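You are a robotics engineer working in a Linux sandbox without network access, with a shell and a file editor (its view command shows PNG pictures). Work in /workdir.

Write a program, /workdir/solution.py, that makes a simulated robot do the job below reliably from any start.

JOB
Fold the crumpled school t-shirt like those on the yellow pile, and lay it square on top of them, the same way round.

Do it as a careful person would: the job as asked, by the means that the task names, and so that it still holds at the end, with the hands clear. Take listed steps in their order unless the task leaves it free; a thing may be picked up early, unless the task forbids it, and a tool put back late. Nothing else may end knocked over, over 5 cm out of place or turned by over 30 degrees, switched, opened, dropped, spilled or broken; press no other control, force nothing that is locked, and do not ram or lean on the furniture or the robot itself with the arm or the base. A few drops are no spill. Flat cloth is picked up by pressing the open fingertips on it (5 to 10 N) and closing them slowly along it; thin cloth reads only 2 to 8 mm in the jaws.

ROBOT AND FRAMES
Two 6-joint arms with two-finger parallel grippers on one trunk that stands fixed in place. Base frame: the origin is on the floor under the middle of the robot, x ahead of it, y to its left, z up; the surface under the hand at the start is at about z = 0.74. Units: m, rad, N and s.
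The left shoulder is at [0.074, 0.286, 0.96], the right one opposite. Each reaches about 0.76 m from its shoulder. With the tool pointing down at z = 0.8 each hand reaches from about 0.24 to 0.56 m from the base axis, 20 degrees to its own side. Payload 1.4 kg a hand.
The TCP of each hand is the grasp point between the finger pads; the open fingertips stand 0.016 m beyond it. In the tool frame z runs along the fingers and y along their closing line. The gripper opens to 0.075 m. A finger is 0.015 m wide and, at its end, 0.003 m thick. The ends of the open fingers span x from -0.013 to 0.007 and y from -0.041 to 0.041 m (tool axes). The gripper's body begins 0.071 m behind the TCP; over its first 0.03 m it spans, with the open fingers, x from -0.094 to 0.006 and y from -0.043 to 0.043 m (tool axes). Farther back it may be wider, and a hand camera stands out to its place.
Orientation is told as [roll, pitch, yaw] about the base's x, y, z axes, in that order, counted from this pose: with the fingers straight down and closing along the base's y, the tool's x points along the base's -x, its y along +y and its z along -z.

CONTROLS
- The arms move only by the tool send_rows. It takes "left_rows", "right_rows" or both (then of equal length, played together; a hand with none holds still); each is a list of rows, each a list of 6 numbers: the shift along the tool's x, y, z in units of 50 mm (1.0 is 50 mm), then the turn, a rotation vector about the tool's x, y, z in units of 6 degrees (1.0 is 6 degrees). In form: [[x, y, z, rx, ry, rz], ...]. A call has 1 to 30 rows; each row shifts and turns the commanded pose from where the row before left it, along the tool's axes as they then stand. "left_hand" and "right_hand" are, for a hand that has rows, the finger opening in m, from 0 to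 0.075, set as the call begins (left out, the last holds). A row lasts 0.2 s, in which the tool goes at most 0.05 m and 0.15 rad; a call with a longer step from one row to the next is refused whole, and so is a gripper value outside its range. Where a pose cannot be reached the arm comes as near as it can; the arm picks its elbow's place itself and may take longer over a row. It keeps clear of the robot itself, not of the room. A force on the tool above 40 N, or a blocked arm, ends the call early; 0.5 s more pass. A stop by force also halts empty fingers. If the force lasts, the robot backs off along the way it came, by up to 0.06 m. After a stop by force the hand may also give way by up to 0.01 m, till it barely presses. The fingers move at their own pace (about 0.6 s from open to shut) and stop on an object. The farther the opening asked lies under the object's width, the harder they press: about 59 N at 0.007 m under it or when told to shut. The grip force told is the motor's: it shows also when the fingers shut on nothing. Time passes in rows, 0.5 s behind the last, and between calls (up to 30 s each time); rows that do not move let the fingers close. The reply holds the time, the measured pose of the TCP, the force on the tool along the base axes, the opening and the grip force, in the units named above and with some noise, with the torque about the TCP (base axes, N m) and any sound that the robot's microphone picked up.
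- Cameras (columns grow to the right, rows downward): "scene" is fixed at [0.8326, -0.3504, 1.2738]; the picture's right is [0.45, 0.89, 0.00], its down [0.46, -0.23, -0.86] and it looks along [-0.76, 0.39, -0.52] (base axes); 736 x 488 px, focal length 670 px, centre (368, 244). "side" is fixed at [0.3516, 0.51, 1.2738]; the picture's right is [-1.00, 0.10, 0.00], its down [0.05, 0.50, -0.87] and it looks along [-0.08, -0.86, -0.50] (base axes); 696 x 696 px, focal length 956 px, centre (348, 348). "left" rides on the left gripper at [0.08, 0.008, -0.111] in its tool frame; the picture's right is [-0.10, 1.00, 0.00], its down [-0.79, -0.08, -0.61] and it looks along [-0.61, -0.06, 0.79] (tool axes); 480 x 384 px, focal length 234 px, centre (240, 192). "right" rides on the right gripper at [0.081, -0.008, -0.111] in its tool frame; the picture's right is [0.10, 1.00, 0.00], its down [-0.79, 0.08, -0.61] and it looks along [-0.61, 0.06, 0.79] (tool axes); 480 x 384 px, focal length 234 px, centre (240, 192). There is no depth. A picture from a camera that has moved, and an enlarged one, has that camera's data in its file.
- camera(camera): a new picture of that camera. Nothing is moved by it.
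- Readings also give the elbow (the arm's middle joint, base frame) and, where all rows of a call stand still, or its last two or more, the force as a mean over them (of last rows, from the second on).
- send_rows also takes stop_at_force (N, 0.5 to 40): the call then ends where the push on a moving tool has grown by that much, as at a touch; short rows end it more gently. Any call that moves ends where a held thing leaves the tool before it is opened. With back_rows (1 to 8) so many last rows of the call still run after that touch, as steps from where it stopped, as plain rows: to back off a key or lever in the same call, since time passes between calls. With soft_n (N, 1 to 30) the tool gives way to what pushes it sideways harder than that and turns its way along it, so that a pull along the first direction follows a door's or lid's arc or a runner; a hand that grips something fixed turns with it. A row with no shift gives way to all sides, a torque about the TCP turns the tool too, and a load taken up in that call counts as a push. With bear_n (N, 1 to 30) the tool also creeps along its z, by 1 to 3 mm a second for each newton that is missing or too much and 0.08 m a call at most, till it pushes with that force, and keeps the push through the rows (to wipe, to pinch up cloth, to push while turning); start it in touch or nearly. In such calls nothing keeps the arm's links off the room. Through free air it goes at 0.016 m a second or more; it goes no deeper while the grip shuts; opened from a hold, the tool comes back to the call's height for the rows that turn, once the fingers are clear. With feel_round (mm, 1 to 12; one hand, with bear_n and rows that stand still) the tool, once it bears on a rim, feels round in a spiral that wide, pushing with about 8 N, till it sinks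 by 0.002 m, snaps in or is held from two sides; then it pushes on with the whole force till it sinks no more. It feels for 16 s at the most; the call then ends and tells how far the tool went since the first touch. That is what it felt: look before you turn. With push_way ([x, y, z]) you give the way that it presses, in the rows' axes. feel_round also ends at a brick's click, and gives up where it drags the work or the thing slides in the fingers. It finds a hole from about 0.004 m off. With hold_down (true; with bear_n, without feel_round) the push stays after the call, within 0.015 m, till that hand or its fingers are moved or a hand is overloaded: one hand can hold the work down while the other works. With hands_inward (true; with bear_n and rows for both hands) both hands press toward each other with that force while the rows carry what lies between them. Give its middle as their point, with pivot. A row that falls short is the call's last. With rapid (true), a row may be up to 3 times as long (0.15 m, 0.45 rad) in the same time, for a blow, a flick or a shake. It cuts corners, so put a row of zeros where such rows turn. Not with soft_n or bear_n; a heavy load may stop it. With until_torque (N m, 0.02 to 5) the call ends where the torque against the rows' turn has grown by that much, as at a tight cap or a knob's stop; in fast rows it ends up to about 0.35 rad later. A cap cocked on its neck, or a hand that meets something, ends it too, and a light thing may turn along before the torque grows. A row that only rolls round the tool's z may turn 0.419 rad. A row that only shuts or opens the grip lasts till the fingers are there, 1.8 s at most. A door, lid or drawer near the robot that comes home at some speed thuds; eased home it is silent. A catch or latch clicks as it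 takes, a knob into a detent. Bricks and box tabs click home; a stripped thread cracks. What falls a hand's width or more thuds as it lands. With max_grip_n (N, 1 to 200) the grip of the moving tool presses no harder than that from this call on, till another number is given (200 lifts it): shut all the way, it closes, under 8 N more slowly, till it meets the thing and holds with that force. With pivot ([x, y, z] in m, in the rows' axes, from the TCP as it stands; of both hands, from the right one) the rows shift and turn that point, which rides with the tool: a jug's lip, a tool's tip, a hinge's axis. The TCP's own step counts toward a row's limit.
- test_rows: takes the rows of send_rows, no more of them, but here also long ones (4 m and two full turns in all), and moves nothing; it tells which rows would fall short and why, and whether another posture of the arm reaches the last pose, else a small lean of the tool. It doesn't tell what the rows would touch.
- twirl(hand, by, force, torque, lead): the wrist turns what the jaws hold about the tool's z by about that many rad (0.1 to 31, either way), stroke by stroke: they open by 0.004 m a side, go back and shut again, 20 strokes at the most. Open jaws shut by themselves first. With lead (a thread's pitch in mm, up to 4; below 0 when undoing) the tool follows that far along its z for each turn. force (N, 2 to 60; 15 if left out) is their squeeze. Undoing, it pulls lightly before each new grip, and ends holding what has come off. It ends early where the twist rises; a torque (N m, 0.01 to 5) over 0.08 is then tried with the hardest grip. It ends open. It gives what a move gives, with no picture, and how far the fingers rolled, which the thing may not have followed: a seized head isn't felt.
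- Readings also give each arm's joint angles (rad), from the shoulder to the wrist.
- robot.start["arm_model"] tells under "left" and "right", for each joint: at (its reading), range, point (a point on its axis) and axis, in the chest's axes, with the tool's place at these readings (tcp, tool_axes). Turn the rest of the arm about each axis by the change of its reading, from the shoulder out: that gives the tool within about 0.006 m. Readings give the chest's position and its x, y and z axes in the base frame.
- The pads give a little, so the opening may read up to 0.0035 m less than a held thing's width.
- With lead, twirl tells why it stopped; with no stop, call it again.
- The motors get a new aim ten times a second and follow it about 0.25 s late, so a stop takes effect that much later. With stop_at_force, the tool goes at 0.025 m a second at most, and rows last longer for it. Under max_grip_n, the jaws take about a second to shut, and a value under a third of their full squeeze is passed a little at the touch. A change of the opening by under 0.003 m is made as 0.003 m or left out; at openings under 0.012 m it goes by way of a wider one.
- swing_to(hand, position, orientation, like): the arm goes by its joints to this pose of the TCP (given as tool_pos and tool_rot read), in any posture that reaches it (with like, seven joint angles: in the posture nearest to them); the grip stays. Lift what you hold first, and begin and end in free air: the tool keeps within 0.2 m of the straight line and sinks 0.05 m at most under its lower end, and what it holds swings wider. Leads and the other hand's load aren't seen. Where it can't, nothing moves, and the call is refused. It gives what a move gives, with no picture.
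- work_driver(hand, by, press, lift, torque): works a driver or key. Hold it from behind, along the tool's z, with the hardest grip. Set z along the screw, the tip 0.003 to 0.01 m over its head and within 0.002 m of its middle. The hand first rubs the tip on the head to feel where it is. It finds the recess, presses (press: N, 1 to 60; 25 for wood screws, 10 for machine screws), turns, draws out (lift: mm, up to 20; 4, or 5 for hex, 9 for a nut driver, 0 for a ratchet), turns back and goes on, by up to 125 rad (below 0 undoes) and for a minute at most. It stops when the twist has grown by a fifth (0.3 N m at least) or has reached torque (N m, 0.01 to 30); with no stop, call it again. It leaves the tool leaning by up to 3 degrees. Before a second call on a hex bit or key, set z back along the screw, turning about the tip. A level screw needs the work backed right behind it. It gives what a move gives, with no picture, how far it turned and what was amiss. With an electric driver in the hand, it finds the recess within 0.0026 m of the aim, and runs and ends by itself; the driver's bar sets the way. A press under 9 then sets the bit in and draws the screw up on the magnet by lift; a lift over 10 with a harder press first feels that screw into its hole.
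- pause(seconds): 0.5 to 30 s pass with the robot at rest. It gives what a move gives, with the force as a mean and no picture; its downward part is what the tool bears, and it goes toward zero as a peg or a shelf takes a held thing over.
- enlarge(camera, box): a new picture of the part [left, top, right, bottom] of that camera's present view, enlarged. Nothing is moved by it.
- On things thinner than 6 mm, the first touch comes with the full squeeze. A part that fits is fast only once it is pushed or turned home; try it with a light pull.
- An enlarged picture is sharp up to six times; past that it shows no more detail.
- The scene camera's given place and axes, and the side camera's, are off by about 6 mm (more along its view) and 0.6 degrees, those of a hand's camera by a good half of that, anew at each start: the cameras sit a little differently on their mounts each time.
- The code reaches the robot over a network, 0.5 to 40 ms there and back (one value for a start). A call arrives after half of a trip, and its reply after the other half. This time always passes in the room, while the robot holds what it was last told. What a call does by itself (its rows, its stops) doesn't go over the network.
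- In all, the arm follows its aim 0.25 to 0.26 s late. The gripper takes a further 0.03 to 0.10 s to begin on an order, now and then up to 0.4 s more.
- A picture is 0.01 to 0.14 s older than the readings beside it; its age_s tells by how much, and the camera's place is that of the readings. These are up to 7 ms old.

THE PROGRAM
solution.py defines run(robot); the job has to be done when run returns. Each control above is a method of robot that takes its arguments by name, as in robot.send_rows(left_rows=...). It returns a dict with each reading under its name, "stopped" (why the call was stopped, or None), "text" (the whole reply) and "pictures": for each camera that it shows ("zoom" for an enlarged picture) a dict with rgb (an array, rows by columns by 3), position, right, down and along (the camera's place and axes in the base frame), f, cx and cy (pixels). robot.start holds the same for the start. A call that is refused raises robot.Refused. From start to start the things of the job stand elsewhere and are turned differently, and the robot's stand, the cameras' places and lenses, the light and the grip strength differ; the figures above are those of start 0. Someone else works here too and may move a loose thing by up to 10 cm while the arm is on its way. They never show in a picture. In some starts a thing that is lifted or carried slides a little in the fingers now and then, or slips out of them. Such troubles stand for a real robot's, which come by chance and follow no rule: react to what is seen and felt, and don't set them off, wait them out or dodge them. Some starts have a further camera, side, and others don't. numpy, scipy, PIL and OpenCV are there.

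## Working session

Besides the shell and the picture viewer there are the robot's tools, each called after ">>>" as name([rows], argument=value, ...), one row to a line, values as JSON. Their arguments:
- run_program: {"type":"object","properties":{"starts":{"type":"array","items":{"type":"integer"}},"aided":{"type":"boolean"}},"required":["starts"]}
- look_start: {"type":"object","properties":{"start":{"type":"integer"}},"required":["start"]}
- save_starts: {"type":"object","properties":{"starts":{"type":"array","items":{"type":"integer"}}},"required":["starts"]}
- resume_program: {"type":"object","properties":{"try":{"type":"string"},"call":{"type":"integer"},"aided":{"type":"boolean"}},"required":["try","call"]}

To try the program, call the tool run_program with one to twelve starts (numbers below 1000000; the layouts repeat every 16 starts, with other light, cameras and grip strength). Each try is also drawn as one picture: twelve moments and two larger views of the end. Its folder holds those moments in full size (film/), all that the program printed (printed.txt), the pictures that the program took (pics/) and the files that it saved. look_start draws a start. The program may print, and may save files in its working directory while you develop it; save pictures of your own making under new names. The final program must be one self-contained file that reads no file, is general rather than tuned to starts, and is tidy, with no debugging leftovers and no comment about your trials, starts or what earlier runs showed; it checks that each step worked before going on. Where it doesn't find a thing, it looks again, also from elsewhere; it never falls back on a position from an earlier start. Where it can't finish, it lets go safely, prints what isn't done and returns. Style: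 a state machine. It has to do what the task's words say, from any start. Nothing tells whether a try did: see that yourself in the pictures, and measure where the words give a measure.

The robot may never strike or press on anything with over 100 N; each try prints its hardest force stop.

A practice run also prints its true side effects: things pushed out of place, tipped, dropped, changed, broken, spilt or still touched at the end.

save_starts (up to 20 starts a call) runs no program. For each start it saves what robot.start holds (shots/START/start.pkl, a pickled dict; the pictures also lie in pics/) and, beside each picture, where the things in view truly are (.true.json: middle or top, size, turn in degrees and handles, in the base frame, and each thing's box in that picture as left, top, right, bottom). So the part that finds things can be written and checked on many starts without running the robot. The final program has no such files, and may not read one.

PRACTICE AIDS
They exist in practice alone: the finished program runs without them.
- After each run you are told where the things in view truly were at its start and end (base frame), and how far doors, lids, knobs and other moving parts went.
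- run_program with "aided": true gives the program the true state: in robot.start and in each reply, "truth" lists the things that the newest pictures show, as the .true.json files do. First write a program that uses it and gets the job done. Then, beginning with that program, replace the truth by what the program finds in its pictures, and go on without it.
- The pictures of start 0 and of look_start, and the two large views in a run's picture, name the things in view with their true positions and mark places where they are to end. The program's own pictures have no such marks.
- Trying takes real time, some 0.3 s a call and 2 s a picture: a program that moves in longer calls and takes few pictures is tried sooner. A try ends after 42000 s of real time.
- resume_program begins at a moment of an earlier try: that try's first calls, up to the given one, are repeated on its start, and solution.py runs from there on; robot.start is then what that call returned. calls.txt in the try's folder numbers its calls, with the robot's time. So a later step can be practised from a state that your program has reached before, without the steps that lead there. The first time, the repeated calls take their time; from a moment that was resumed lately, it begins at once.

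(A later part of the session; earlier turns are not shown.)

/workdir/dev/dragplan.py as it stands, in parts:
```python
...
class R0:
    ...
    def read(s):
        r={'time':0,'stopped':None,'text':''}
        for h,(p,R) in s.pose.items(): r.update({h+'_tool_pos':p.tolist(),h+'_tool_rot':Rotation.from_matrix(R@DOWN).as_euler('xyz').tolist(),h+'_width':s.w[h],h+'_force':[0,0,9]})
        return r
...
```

View /tmp/v1.png

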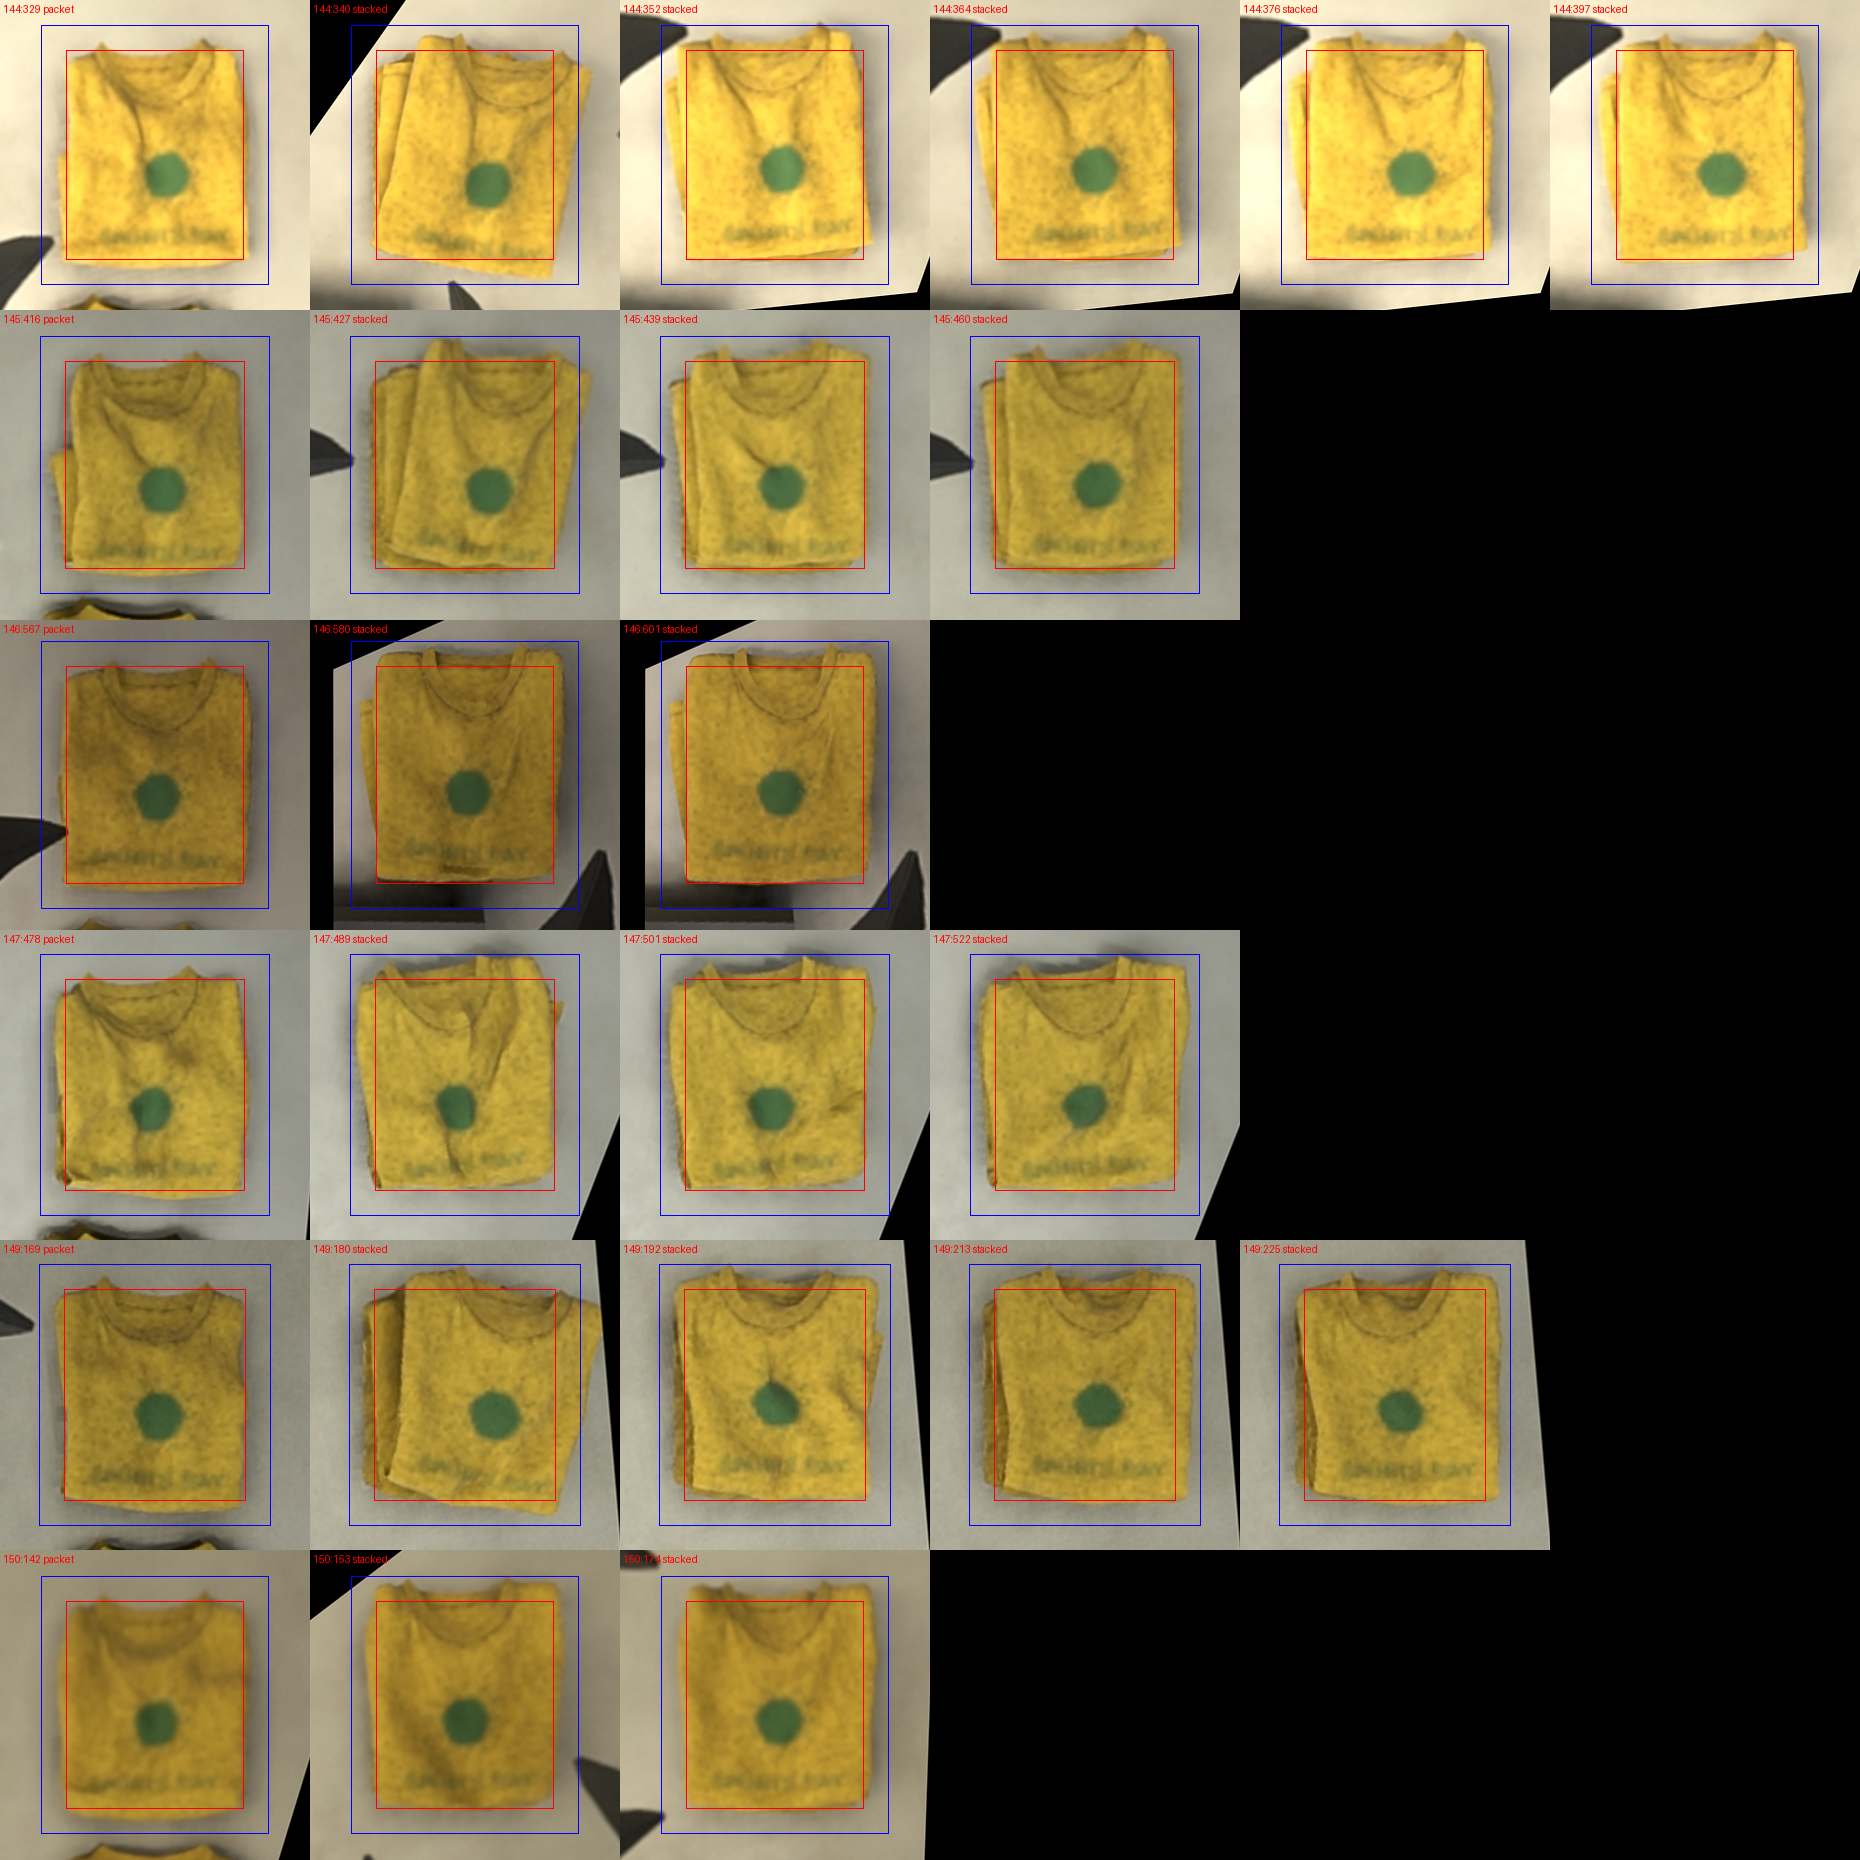

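View /tmp/v2.png

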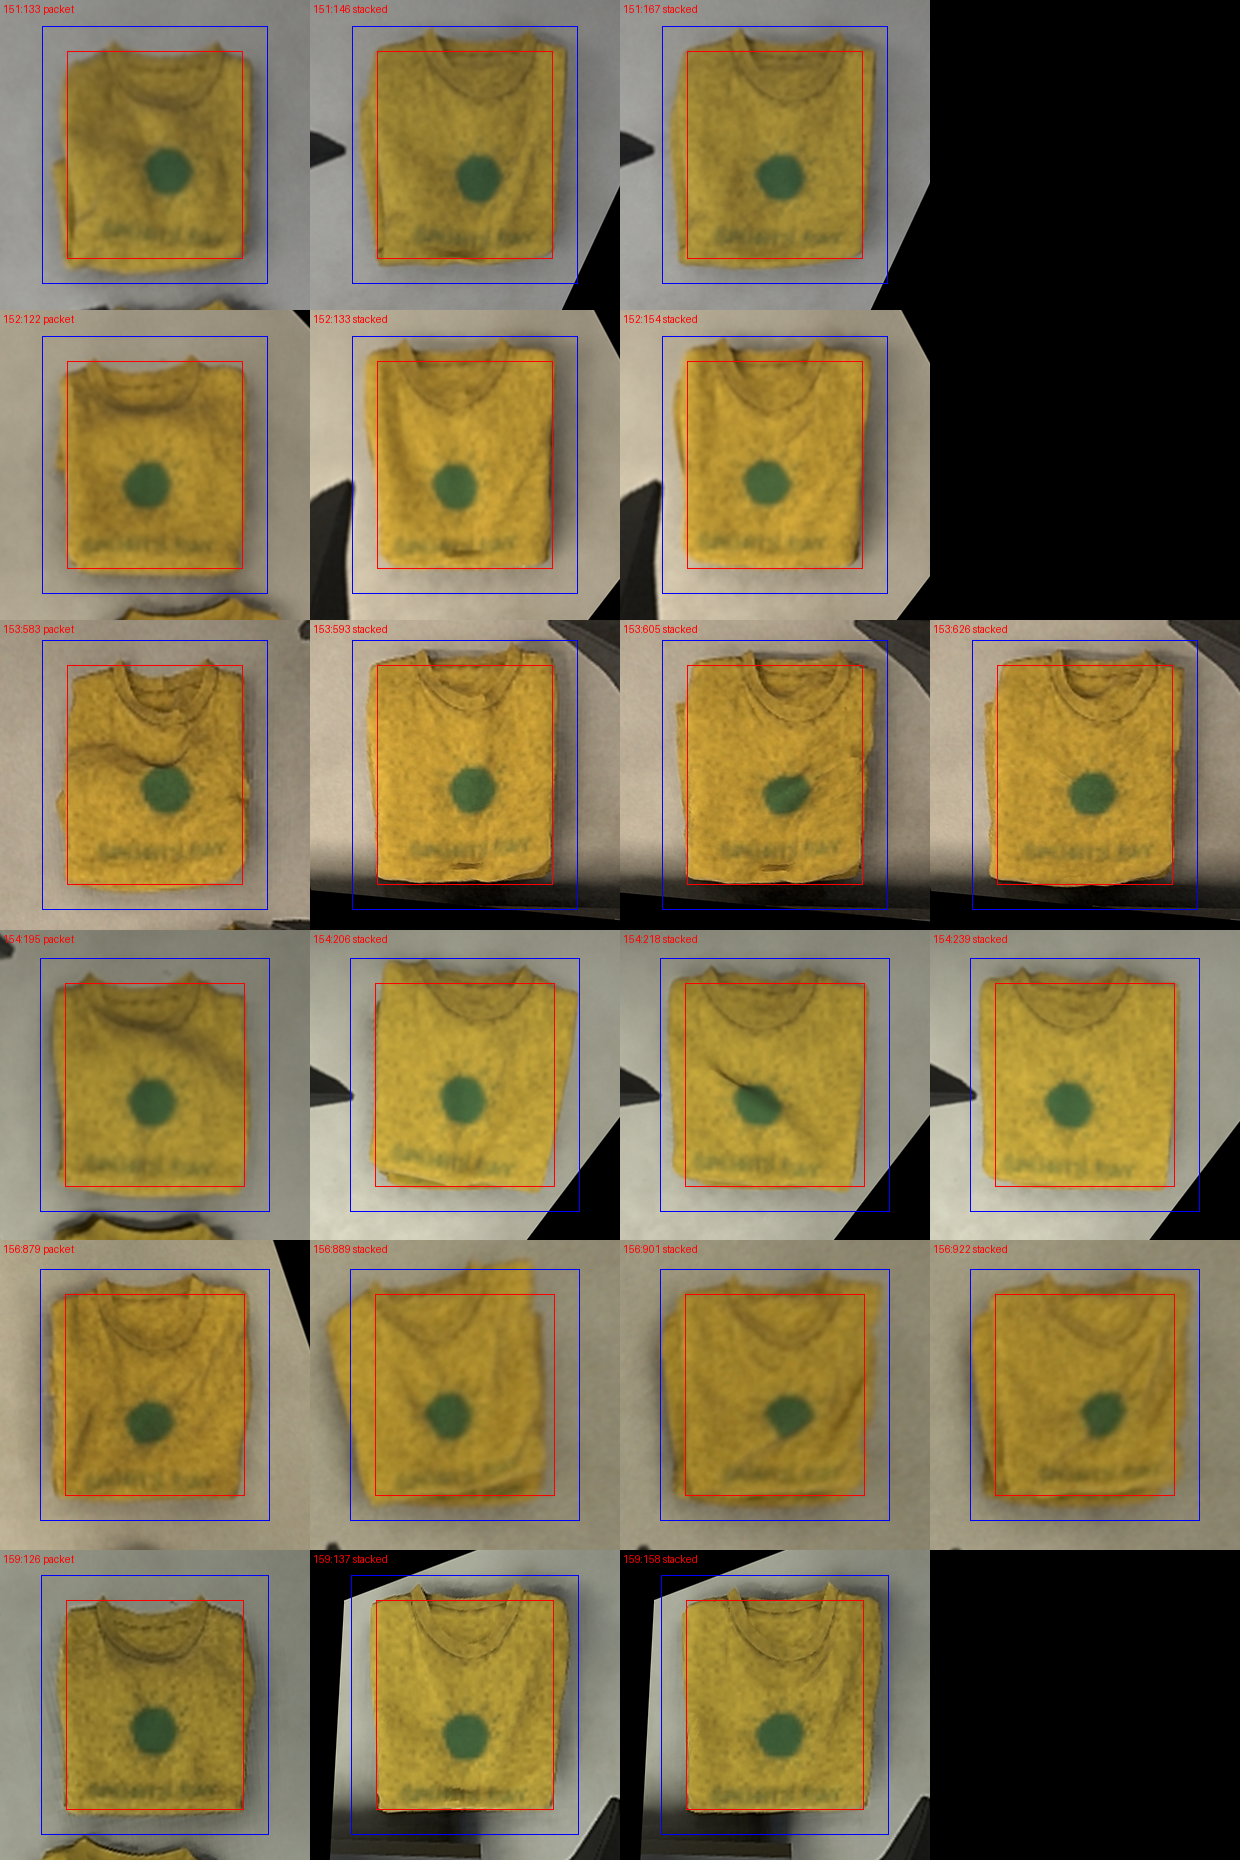

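View /tmp/v.png

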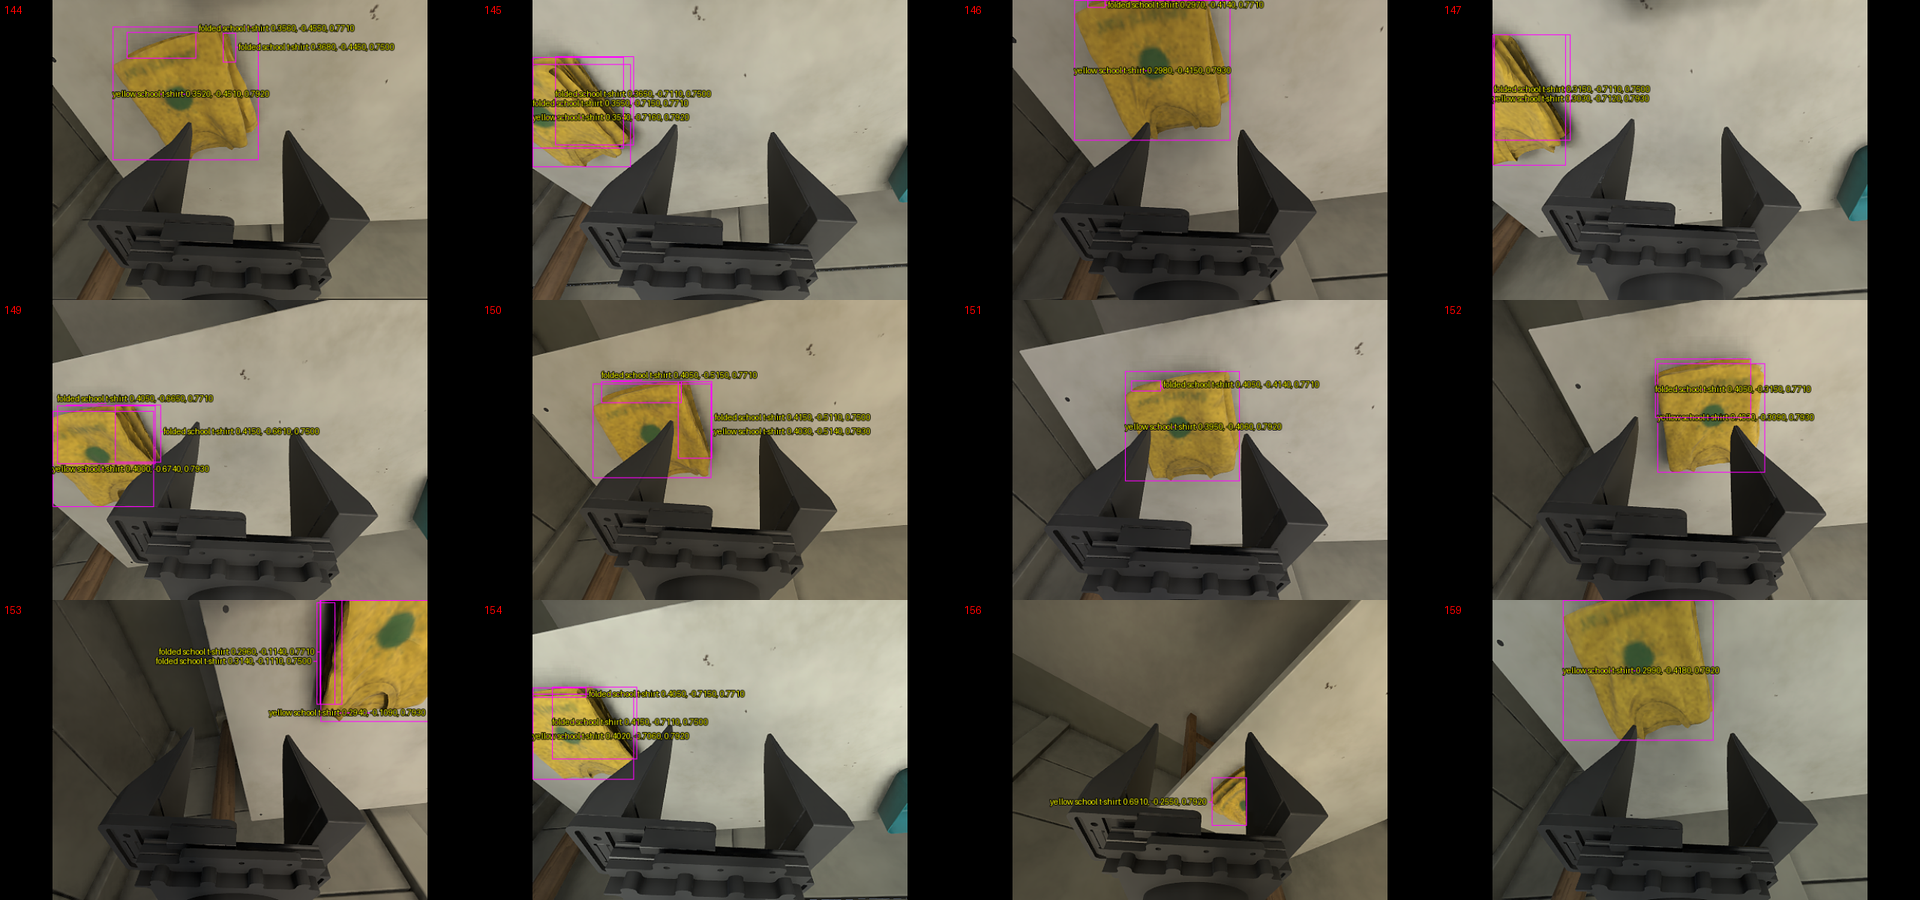

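```bash
cd /workdir && cmp solution.py dev/final_v13.py && echo same && wc -l solution.py && python -c "import ast;ast.parse(open('solution.py').read());print('parses')" && grep -nE "open\(|np\.load|pickle|imread|imwrite|truth|DEV|TODO|start [0-9]" solution.py | head -20; ls; ls dev | head -100
```

```text
same
2020 solution.py
parses
dev
pics
runs
shots
solution.py
start0
__pycache__
big.py
bot.py
build.py
cal.py
cal_fit.pkl
cal_sets.pkl
calfit.py
devhooks.py
drag.py
drag2.py
dragplan.py
dry.py
dry2.py
dry3.py
dryall.sh
ed.py
ends.py
exp1.py
exp2.py
exp3.py
exp4.py
exp5.py
exp6.py
exp_cal.py
fake.py
filmends.py
final_v10.py
final_v11.py
final_v11a.py
final_v12.py
final_v13.py
halfcmp.py
hems.py
kin.py
last.py
lasts.py
lays.py
layshow.py
lg.sh
maps.py
meas.py
meas2.py
mode.txt
off.py
onpile.py
overlay.py
rect.py
rects.py
relook.py
replay.py
resurvey.py
rollmap.py
rows.py
rp2.py
seq.py
shovegeo.py
show.py
spreads.py
src
src_v1
src_v10
src_v11
src_v11a
src_v12
src_v13
src_v2
src_v3
src_v4
src_v5
src_v6
src_v7
src_v7b
src_v8
src_v9
src_v9b
steps.py
stockfeat.py
strips.py
tex.py
tops.py
util.py
```

```bash
cd /workdir; ls runs | tail -8; ls runs/*045* | head -40
```

```text
045_start149
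045_start150
045_start151
045_start152
045_start153
045_start154
045_start156
045_start159
runs/045_start144:
calls.txt
film
film.png
pics
printed.txt
solution.py

runs/045_start145:
calls.txt
film
film.png
pics
printed.txt
solution.py

runs/045_start146:
calls.txt
film
film.png
pics
printed.txt
solution.py

runs/045_start147:
calls.txt
film
film.png
pics
printed.txt
solution.py

runs/045_start149:
calls.txt
film
film.png
pics
printed.txt
solution.py
```

```bash
cd /workdir && sed -n 1,400p solution.py
```

```text
"""Folds a crumpled t-shirt like those on the pile, and lays it square on top of them.

The hand cameras map the table and tell the arms' errors. The shirt is opened out by hanging it from its corners,
and laid flat with its badge up. Both sides are tucked beneath it and the lower half is rolled under; the packet
is slid into line with the pile and drawn up onto it. After every step the shirt is looked at again, and the shape
that it is found in decides which state comes next.
"""

import collections
import copy
import itertools
import re
import time

import cv2
import numpy as np
from scipy import ndimage, optimize
from scipy.spatial import distance
from scipy.spatial.transform import Rotation, Slerp

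# ---------------------------------------------------------------- the arms

TABLE = 0.74
SIDE = {'left': 1.0, 'right': -1.0}
OTHER = {'left': 'right', 'right': 'left'}
UP = np.array([0.0, 0.0, 1.0])
DOWN = np.diag([-1.0, 1.0, -1.0])
UPPER, FORE, FORE_BEND, WRIST, HAND, HAND_OFFSET = 0.264, 0.2522, 0.240, 0.0739, 0.1665, 0.0436
LIMITS = np.array([[-2.0, -1.536, 0.0, -1.536, -1.536, -2.059], [2.0, 2.059, 2.75, 1.536, 1.536, 2.059]])
FINGERTIP = np.array([-0.003, 0.0, 0.016])
HAND_CAMERA = np.array([0.08, 0.0, -0.111])
SHELF = np.array([[-0.15, -0.445, 0.79], [0.172, 0.445, 0.872]])
OPEN = 0.075
# Spheres round the arm: link (the tool, the wrist, the forearm, the upper arm), centre in its axes, radius.
JAW_BALLS = [(-0.02, 0.014, 0.02, 0.008), (0.005, 0.041, 0.01, 0.007), (-0.008, 0.067, -0.053, 0.007),
             (-0.087, 0.06, -0.06, 0.007), (-0.045, 0.022, -0.075, 0.028)]
LINK_BALLS = [(0, -0.099, -0.08, 0.007), (0, -0.046, -0.143, 0.031), (0, -0.047, -0.172, 0.033),
              (0, 0.005, -0.122, 0.013), (0, 0.033, -0.119, 0.013), (0, 0.061, -0.117, 0.013),
              (0, 0.087, -0.117, 0.018), (1, -0.068, 0.081, 0.035), (1, -0.067, 0.049, 0.032),
              (1, -0.005, 0.015, 0.047), (2, -0.007, 0.252, 0.048), (2, 0, 0.206, 0.038), (2, -0.01, 0.155, 0.033),
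              (2, -0.012, 0.11, 0.03), (2, -0.045, 0.036, 0.077), (2, -0.019, 0, 0.065), (3, 0.011, 0.22, 0.044),
              (3, 0.015, 0.155, 0.033), (3, 0, 0.105, 0.041), (3, 0, 0.04, 0.048), (3, -0.008, -0.022, 0.062)]
BALLS = np.array([(0, x, side * y, z, radius) for x, y, z, radius in JAW_BALLS for side in (1, -1)]
                 + [(link, x, 0, z, radius) for link, x, z, radius in LINK_BALLS])
FINGERS, GRIPPER, WHOLE_HAND, UPPER_ARM = slice(4), slice(17), slice(20), slice(26, None)
CLEARANCE = 0.008
# An elbow that is less bent than this is near full stretch, where the force cannot be told from the joints' friction.
BENT = 0.8
# Spread of the arm's errors: six joint zeros, the wrist's give under the gripper's weight, the camera's mount.
ERROR_SPREAD = np.r_[np.radians([0.5, 0.25, 0.25, 2.7, 1.5, 2.1, 0.45]), [0.003] * 3, np.radians([0.28] * 3)]
MID_REACH = np.array([0.45, 0.3, 0.9])


def unit(v):
    v = np.asarray(v, float)
    return v / np.maximum(np.linalg.norm(v, axis=-1, keepdims=True), 1e-9)


def dot(a, b):
    return (a * b).sum(-1)


def heading(angle):
    return np.stack([np.cos(angle), np.sin(angle)], -1)


def bearing(v):
    return np.arctan2(v[..., 1], v[..., 0])


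def across(v):
    return np.stack([-v[..., 1], v[..., 0]], -1)


def wrap(angle, period=2 * np.pi):
    return (angle + period / 2) % period - period / 2


def at(xy, z):
    xy = np.asarray(xy, float)[..., :2]
    return np.concatenate([xy, np.broadcast_to(np.asarray(z, float), xy.shape[:-1])[..., None]], -1)


def resampled(wanted, known, rows):
    """Rows that belong to known marks, interpolated at the wanted ones."""
    return np.stack([np.interp(wanted, known, column) for column in rows.T], -1)


def turn(vector):
    vector = np.asarray(vector, float)
    return Rotation.from_rotvec(vector.reshape(-1, 3)).as_matrix().reshape(vector.shape + (3,))


def shoulder_axis(hand):
    return np.array([0.06, 0.3 * SIDE[hand], 0.96])


def nearer_hand(xy):
    return min(SIDE, key=lambda hand: np.linalg.norm(xy[:2] - shoulder_axis(hand)[:2]))


def posed(yaw, lean=(0.0, 0.0)):
    """Fingers down and turned by yaw, then swung by the length of lean towards its direction."""
    yaw = np.asarray(yaw, float)
    return turn(at(-across(np.asarray(lean, float)), 0.0)) @ turn(yaw[..., None] * UP) @ DOWN


def forward(hand, q):
    """Tool place and axes for joint angles, with the joints' places and axes."""
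    out, side = at(heading(q[..., 0]), 0.0), at(across(heading(q[..., 0])), 0.0)

    def link(angle):
        return np.sin(angle)[..., None] * out + np.cos(angle)[..., None] * UP

    pitch = q[..., 1:4].sum(-1)
    base = shoulder_axis(hand) + 0 * out
    shoulder = base + 0.02 * out
    elbow = shoulder + UPPER * link(q[..., 1])
    wrist = elbow + FORE * link(q[..., 1] + q[..., 2] - FORE_BEND)
    centre = wrist + WRIST * link(pitch)
    hinge = link(pitch + np.pi / 2)
    z = np.cos(q[..., 4:5]) * link(pitch) + np.sin(q[..., 4:5]) * side
    x = np.cos(q[..., 5:6]) * hinge + np.sin(q[..., 5:6]) * np.cross(z, hinge)
    places = np.stack([base, shoulder, elbow, wrist, centre, centre], -2)
    axes = np.stack([UP + 0 * out, side, side, side, hinge, z], -2)
    return centre + HAND * z + HAND_OFFSET * x, np.stack([x, np.cross(z, x), z], -1), places, axes


def inverse(hand, p, R):
    """Joint angles for a tool pose, and how far they stay inside the arm's range."""
    x, z = R[..., 0], R[..., 2]
    w = p - HAND * z - HAND_OFFSET * x - shoulder_axis(hand)
    swing = bearing(w)
    out, side = at(heading(swing), 0.0), at(across(heading(swing)), 0.0)
    pitch = wrap(np.arctan2(dot(z, out), z[..., 2]) - 2.2) + 2.2
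    r = np.hypot(w[..., 0], w[..., 1]) - 0.02 - WRIST * np.sin(pitch)
    h = w[..., 2] - WRIST * np.cos(pitch)
    span = np.hypot(r, h)
    bend = np.arccos(np.clip((span ** 2 - UPPER ** 2 - FORE ** 2) / (2 * UPPER * FORE), -1, 1))
    shoulder = np.arctan2(r, h) - np.arctan2(FORE * np.sin(bend), UPPER + FORE * np.cos(bend))
    hinge = np.cos(pitch)[..., None] * out - np.sin(pitch)[..., None] * UP
    q = np.stack([swing, shoulder, bend + FORE_BEND, pitch - shoulder - bend - FORE_BEND,
                  np.arcsin(np.clip(dot(z, side), -1, 1)), np.arctan2(dot(np.cross(hinge, x), z), dot(hinge, x))], -1)
    inside = np.minimum(q - LIMITS[0], LIMITS[1] - q).min(-1)
    return q, np.minimum(inside, 10 * (UPPER + FORE - span))


def balls(hand, q):
    """Centres of the spheres that enclose the arm."""
    p, R, places, axes = forward(hand, q)
    parts, side = [p[..., None, :] + BALLS[GRIPPER, 1:4] @ np.swapaxes(R, -1, -2)], axes[..., 1:2, :]
    for link in (1, 2, 3):
        start, own = places[..., 4 - link, None, :], BALLS[BALLS[:, 0] == link]
        way = unit(places[..., 5 - link, None, :] - start)
        parts.append(start + own[:, 1:2] * np.cross(side, way) + own[:, 3:4] * way)
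    return np.concatenate(parts, -2)


def gap_between(one, two, these=slice(None), those=slice(None)):
    """The least distance between these spheres of one arm and those of another."""
    one, two = one[..., these, :].astype(np.float32), two[..., those, :].astype(np.float32)
    squares = dot(one, one)[..., None] + dot(two, two)[..., None, :] - 2 * one @ np.swapaxes(two, -1, -2)
    return ((np.sqrt(np.abs(squares)) - BALLS[those, 4].astype(np.float32)).min(-1) - BALLS[these, 4]).min(-1)


def own_gap(hand, q, relief):
    """Least distance of the hand from the shelf, the mast, its own upper arm, and what a map of heights holds."""
    centres = balls(hand, q)
    near, size = centres[..., WHOLE_HAND, :], BALLS[WHOLE_HAND, 4]
    shelf = np.linalg.norm(np.maximum(np.maximum(SHELF[0] - near, near - SHELF[1]), 0), axis=-1) - size
    mast = np.linalg.norm(centres[..., :2] - [-0.03, 0.0], axis=-1) - BALLS[:, 4] - 0.03
    ground = near[..., 2] - size - ROOM.sample(relief, near, 0) - 0.004
    ground[..., FINGERS] += 0.06
    arm = gap_between(centres, centres, GRIPPER, UPPER_ARM)
    return np.minimum(np.minimum(shelf.min(-1), mast.min(-1)), np.minimum(ground.min(-1), arm))


def shelf_distance(xy):
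    return np.linalg.norm(np.maximum(np.maximum(SHELF[0, :2] - xy, xy - SHELF[1, :2]), 0), axis=-1)


def strain(hand, tips):
    """How hard fingertip places are for a hand: nothing when they are easy, and steeply rising beyond its reach."""
    radius, height = np.linalg.norm(tips[..., :2] - shoulder_axis(hand)[:2], axis=-1), tips[..., 2] - TABLE
    farthest = np.interp(height, [0, 0.05, 0.1, 0.3, 0.45, 0.6], [0.68, 0.72, 0.75, 0.76, 0.72, 0.62])
    faults = (radius - farthest, np.interp(height, [0.3, 0.5], [0.18, 0.225]) - radius,
              np.interp(height, [0.1, 0.3], [0.065, 0.035]) - shelf_distance(tips[..., :2]))
    return (radius - np.clip(radius, 0.3, 0.5)) ** 2 + 10 * np.maximum(faults, 0).sum(0)


def crowding(tips):
    """How near each hand's fingertips come to the line of the other arm."""
    total = 0
    for hand in SIDE:
        base = shoulder_axis(hand)[:2]
        arm, other = tips[hand][..., :2] - base, tips[OTHER[hand]][..., :2] - base
        gap = np.linalg.norm(other - arm * np.clip(dot(other, arm) / dot(arm, arm), 0, 1)[..., None], axis=-1)
        total = total + 15 * np.maximum(0.22 - gap, 0) ** 2
    return total


def route_strain(tips):
    """How hard it is for both hands to go through their places together."""
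    return (crowding(tips) + sum(strain(hand, places) for hand, places in tips.items())).sum(-1)


def crease_strain(ends, leans=(-0.14, -0.1, -0.05, 0, 0.05, 0.1, 0.14)):
    """How hard it is to pinch the ends of a crease, where the wrists may stand off along it only, by these lengths."""
    total = route_strain(ends)
    for hand, tip in ends.items():
        reach, away = tip[..., :2] - shoulder_axis(hand)[:2], unit(tip - ends[OTHER[hand]])[..., :2]
        costs = [5 * np.maximum(np.linalg.norm(reach + lean * away, axis=-1) - 0.47, 0) + 12 * lean ** 2
                 for lean in leans]
        total = total + np.min(costs, 0).sum(-1)
    return total


def joint_effects(hand, p, R):
    """How an error of each joint, and the wrist's give, shift and turn the tool."""
    _, _, places, axes = forward(hand, inverse(hand, p, R)[0])
    effects = np.concatenate([np.cross(axes, p[..., None, :] - places), axes], -1)
    lever = places[..., 4, :] + 0.047 * R[..., 2] - places[..., 3, :]
    torque = dot(axes[..., 3, :], np.cross(lever, -11.8 * UP))
    return np.concatenate([effects, effects[..., 3:4, :] * torque[..., None, None]], -2)


def error_basis(hand, p, R):
    """How each of the arm's errors shifts and turns the tool (or its camera); at mid reach its place reads true."""
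    joints = joint_effects(hand, p, R)
    joints[..., :3] -= joint_effects(hand, MID_REACH * [1, SIDE[hand], 1], DOWN)[:, :3]
    tool = np.swapaxes(R, -1, -2)
    mount = np.concatenate([np.concatenate([tool, 0 * tool], -1),
                            np.concatenate([np.cross(tool, -(R @ HAND_CAMERA)[..., None, :]), tool], -1)], -2)
    return np.swapaxes(np.concatenate([joints, mount], -2), -1, -2)


class Arm:
    """One arm: its commanded pose, and the map between poses as read and true fingertip poses."""

    def __init__(self, hand, reading):
        self.hand = hand
        self.errors = np.zeros(len(ERROR_SPREAD))
        self.note(reading)
        self.aim = self.read
        self.unsure = True
        self.holding = False
        self.white = None
        self.relief = np.full(ROOM.shape, TABLE)

    def note(self, reading):
        angles = reading[self.hand + '_tool_rot']
        self.read = np.array(reading[self.hand + '_tool_pos']), Rotation.from_euler('xyz', angles).as_matrix() @ DOWN
        self.width, self.push = reading[self.hand + '_width'], reading[self.hand + '_force'][2]

    def _offset(self, p, R):
        return error_basis(self.hand, p, R)[..., :7] @ self.errors[:7]

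    def true(self, p, R):
        d = self._offset(p, R)
        R = turn(d[..., 3:]) @ R
        return p + d[..., :3] + R @ FINGERTIP, R

    def command(self, tip, R):
        p = tip - R @ FINGERTIP
        aim = p, R
        for _ in range(2):
            d = self._offset(*aim)
            aim = p - d[..., :3], turn(-d[..., 3:]) @ R
        return aim

    def solve(self, tip, R):
        """Joint angles for true fingertip poses and their slack: below zero a pose cannot be taken."""
        tip, R = np.broadcast_arrays(tip[..., None], R)
        q, inside = inverse(self.hand, *self.command(tip[..., 0], R))
        inside = np.minimum(inside, LIMITS[1, 3] - q[..., 3] - 0.06 / np.maximum(q[..., 2] - FORE_BEND, 0.25))
        return q, np.minimum(inside - 0.05, 10 * own_gap(self.hand, q, self.relief))

    def is_near(self, p, R):
        return np.linalg.norm(self.read[0] - p) < 0.012 and Rotation.from_matrix(self.read[1].T @ R).magnitude() < 0.2

    @property
    def pose(self):
        return self.true(*self.aim)

    @property
    def tip(self):
        return self.true(*self.read)[0]

    @property
    def joints(self):
        return inverse(self.hand, *self.aim)[0]

    @property
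    def balls(self):
        return balls(self.hand, self.joints)

    def axes_along(self, first, tips, yaws, tilts, firm, other):
        """Tool axes for a path: in reach, clear of the other arm, steady, near these yaws and tilts."""
        leans, shares = np.radians(np.r_[-20:91:10, -15:31:15, -15:31:15]), np.repeat([0, 0.5, 1], [12, 4, 4])
        outward = unit(tips[:, :2] - shoulder_axis(self.hand)[:2])
        turns = np.repeat(np.radians(np.arange(-120, 121, 15)), len(leans))
        leans = shares[:, None] * tilts[:, None] + leans[:, None] * outward[:, None]
        leans = np.tile(leans, (len(turns) // len(shares), 1))
        options = posed(yaws[:, None] + turns, leans)
        joints, slack = self.solve(tips[:, None], options)
        costs = 100 * np.maximum(0.02 - slack, 0) + np.maximum(BENT - joints[..., 2], 0)
        costs += 0.3 * ((leans - tilts[:, None]) ** 2).sum(-1) + firm * turns ** 2
        if other is not None:
            near = slack > -0.05
            other = np.broadcast_to(other, (len(tips),) + other.shape[-2:])
            gaps = gap_between(balls(self.hand, joints[near]), other[near.nonzero()[0]])
            costs[near] += 10 * np.maximum(0.025 - gaps, 0) + 300 * np.maximum(CLEARANCE - gaps, 0)
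        totals, before, choices = np.zeros(1), self.solve(tips[0], first)[0][None], []
        for q, cost in zip(joints, costs):
            steps = totals[:, None] + distance.cdist(before[:, 3:], q[:, 3:], 'sqeuclidean')
            choices.append(steps.argmin(0))
            totals, before = steps.min(0) + cost, q
        picks = [totals.argmin()]
        for choice in choices[:0:-1]:
            picks.append(choice[picks[-1]])
        return options[np.arange(len(tips)), picks[::-1]]


# ---------------------------------------------------------------- pictures and maps

# The open gripper in the left hand's picture, in focal lengths from the centre; mirrored for the right.
GRIPPER_OUTLINE = (np.array([(172, 154), (188, 164), (190, 294), (228, 292), (230, 266), (294, 262), (285, 152),
                             (301, 144), (440, 272), (424, 320), (396, 420), (98, 420), (102, 342), (50, 284)])
                   - [240, 192]) / 233.6


def disc(radius):
    size = 2 * int(round(radius)) + 1
    return cv2.getStructuringElement(cv2.MORPH_ELLIPSE, (size, size))


def grown(mask, radius):
    """The mask widened by so many cells, or narrowed for a radius below zero."""
    change = cv2.dilate if radius > 0 else cv2.erode
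    return change(mask.astype(np.uint8), disc(abs(radius))) > 0


def blur(image, sigma):
    return cv2.GaussianBlur(image.astype(np.float32), (0, 0), sigma)


class Grid:
    """Square cells over a part of the table; rows run along x and columns along y."""

    def __init__(self, low, high, cell):
        self.low, self.cell = np.array(low, float), cell
        self.shape = tuple(np.ceil((np.array(high) - self.low) / cell).astype(int))
        self.xy = self.place(np.moveaxis(np.indices(self.shape), 0, -1))

    def place(self, index):
        return self.low + np.asarray(index) * self.cell

    def index(self, xy):
        return (np.asarray(xy)[..., :2] - self.low) / self.cell

    def sample(self, layer, xy, order=1):
        return ndimage.map_coordinates(layer.astype(np.float32), np.moveaxis(self.index(xy), -1, 0), order=order)

    def fill(self, polygon):
        mask = np.zeros(self.shape, np.uint8)
        cv2.fillPoly(mask, [np.round(self.index(polygon)[:, ::-1] * 16).astype(np.int32)], 1, shift=4)
        return mask > 0

    def outline(self, mask):
        contours = cv2.findContours(mask.astype(np.uint8), cv2.RETR_EXTERNAL, cv2.CHAIN_APPROX_NONE)[0]
        return self.place(max(contours, key=cv2.contourArea)[:, 0, ::-1])


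ROOM = Grid((0.0, -1.0), (1.05, 1.0), 0.003)


def around(centre, reach, cell=0.002):
    return Grid(np.asarray(centre)[:2] - reach, np.asarray(centre)[:2] + reach, cell)


class Lens:
    """Where a hand's camera stood for a picture: as it was given, and corrected by an offset."""

    def __init__(self, arm, picture):
        self.hand, self.read = arm.hand, arm.read
        self.f, self.centre = picture['f'], np.array([picture['cx'], picture['cy']]) - 0.5
        self.given = np.array(picture['position']), np.array([picture[k] for k in ('right', 'down', 'along')])
        self.basis = error_basis(arm.hand, *arm.read)
        self.correct(self.basis @ arm.errors)

    def correct(self, offset):
        self.offset = offset
        R = turn(offset[3:])
        self.pivot = self.read[0] + offset[:3]
        self.position, self.axes = self.pivot + R @ (self.given[0] - self.read[0]), self.given[1] @ R.T

    def project(self, points):
        local = (points - self.position) @ self.axes.T
        depth = np.maximum(local[..., 2:], 1e-3)
        return self.centre + self.f * local[..., :2] / depth
```

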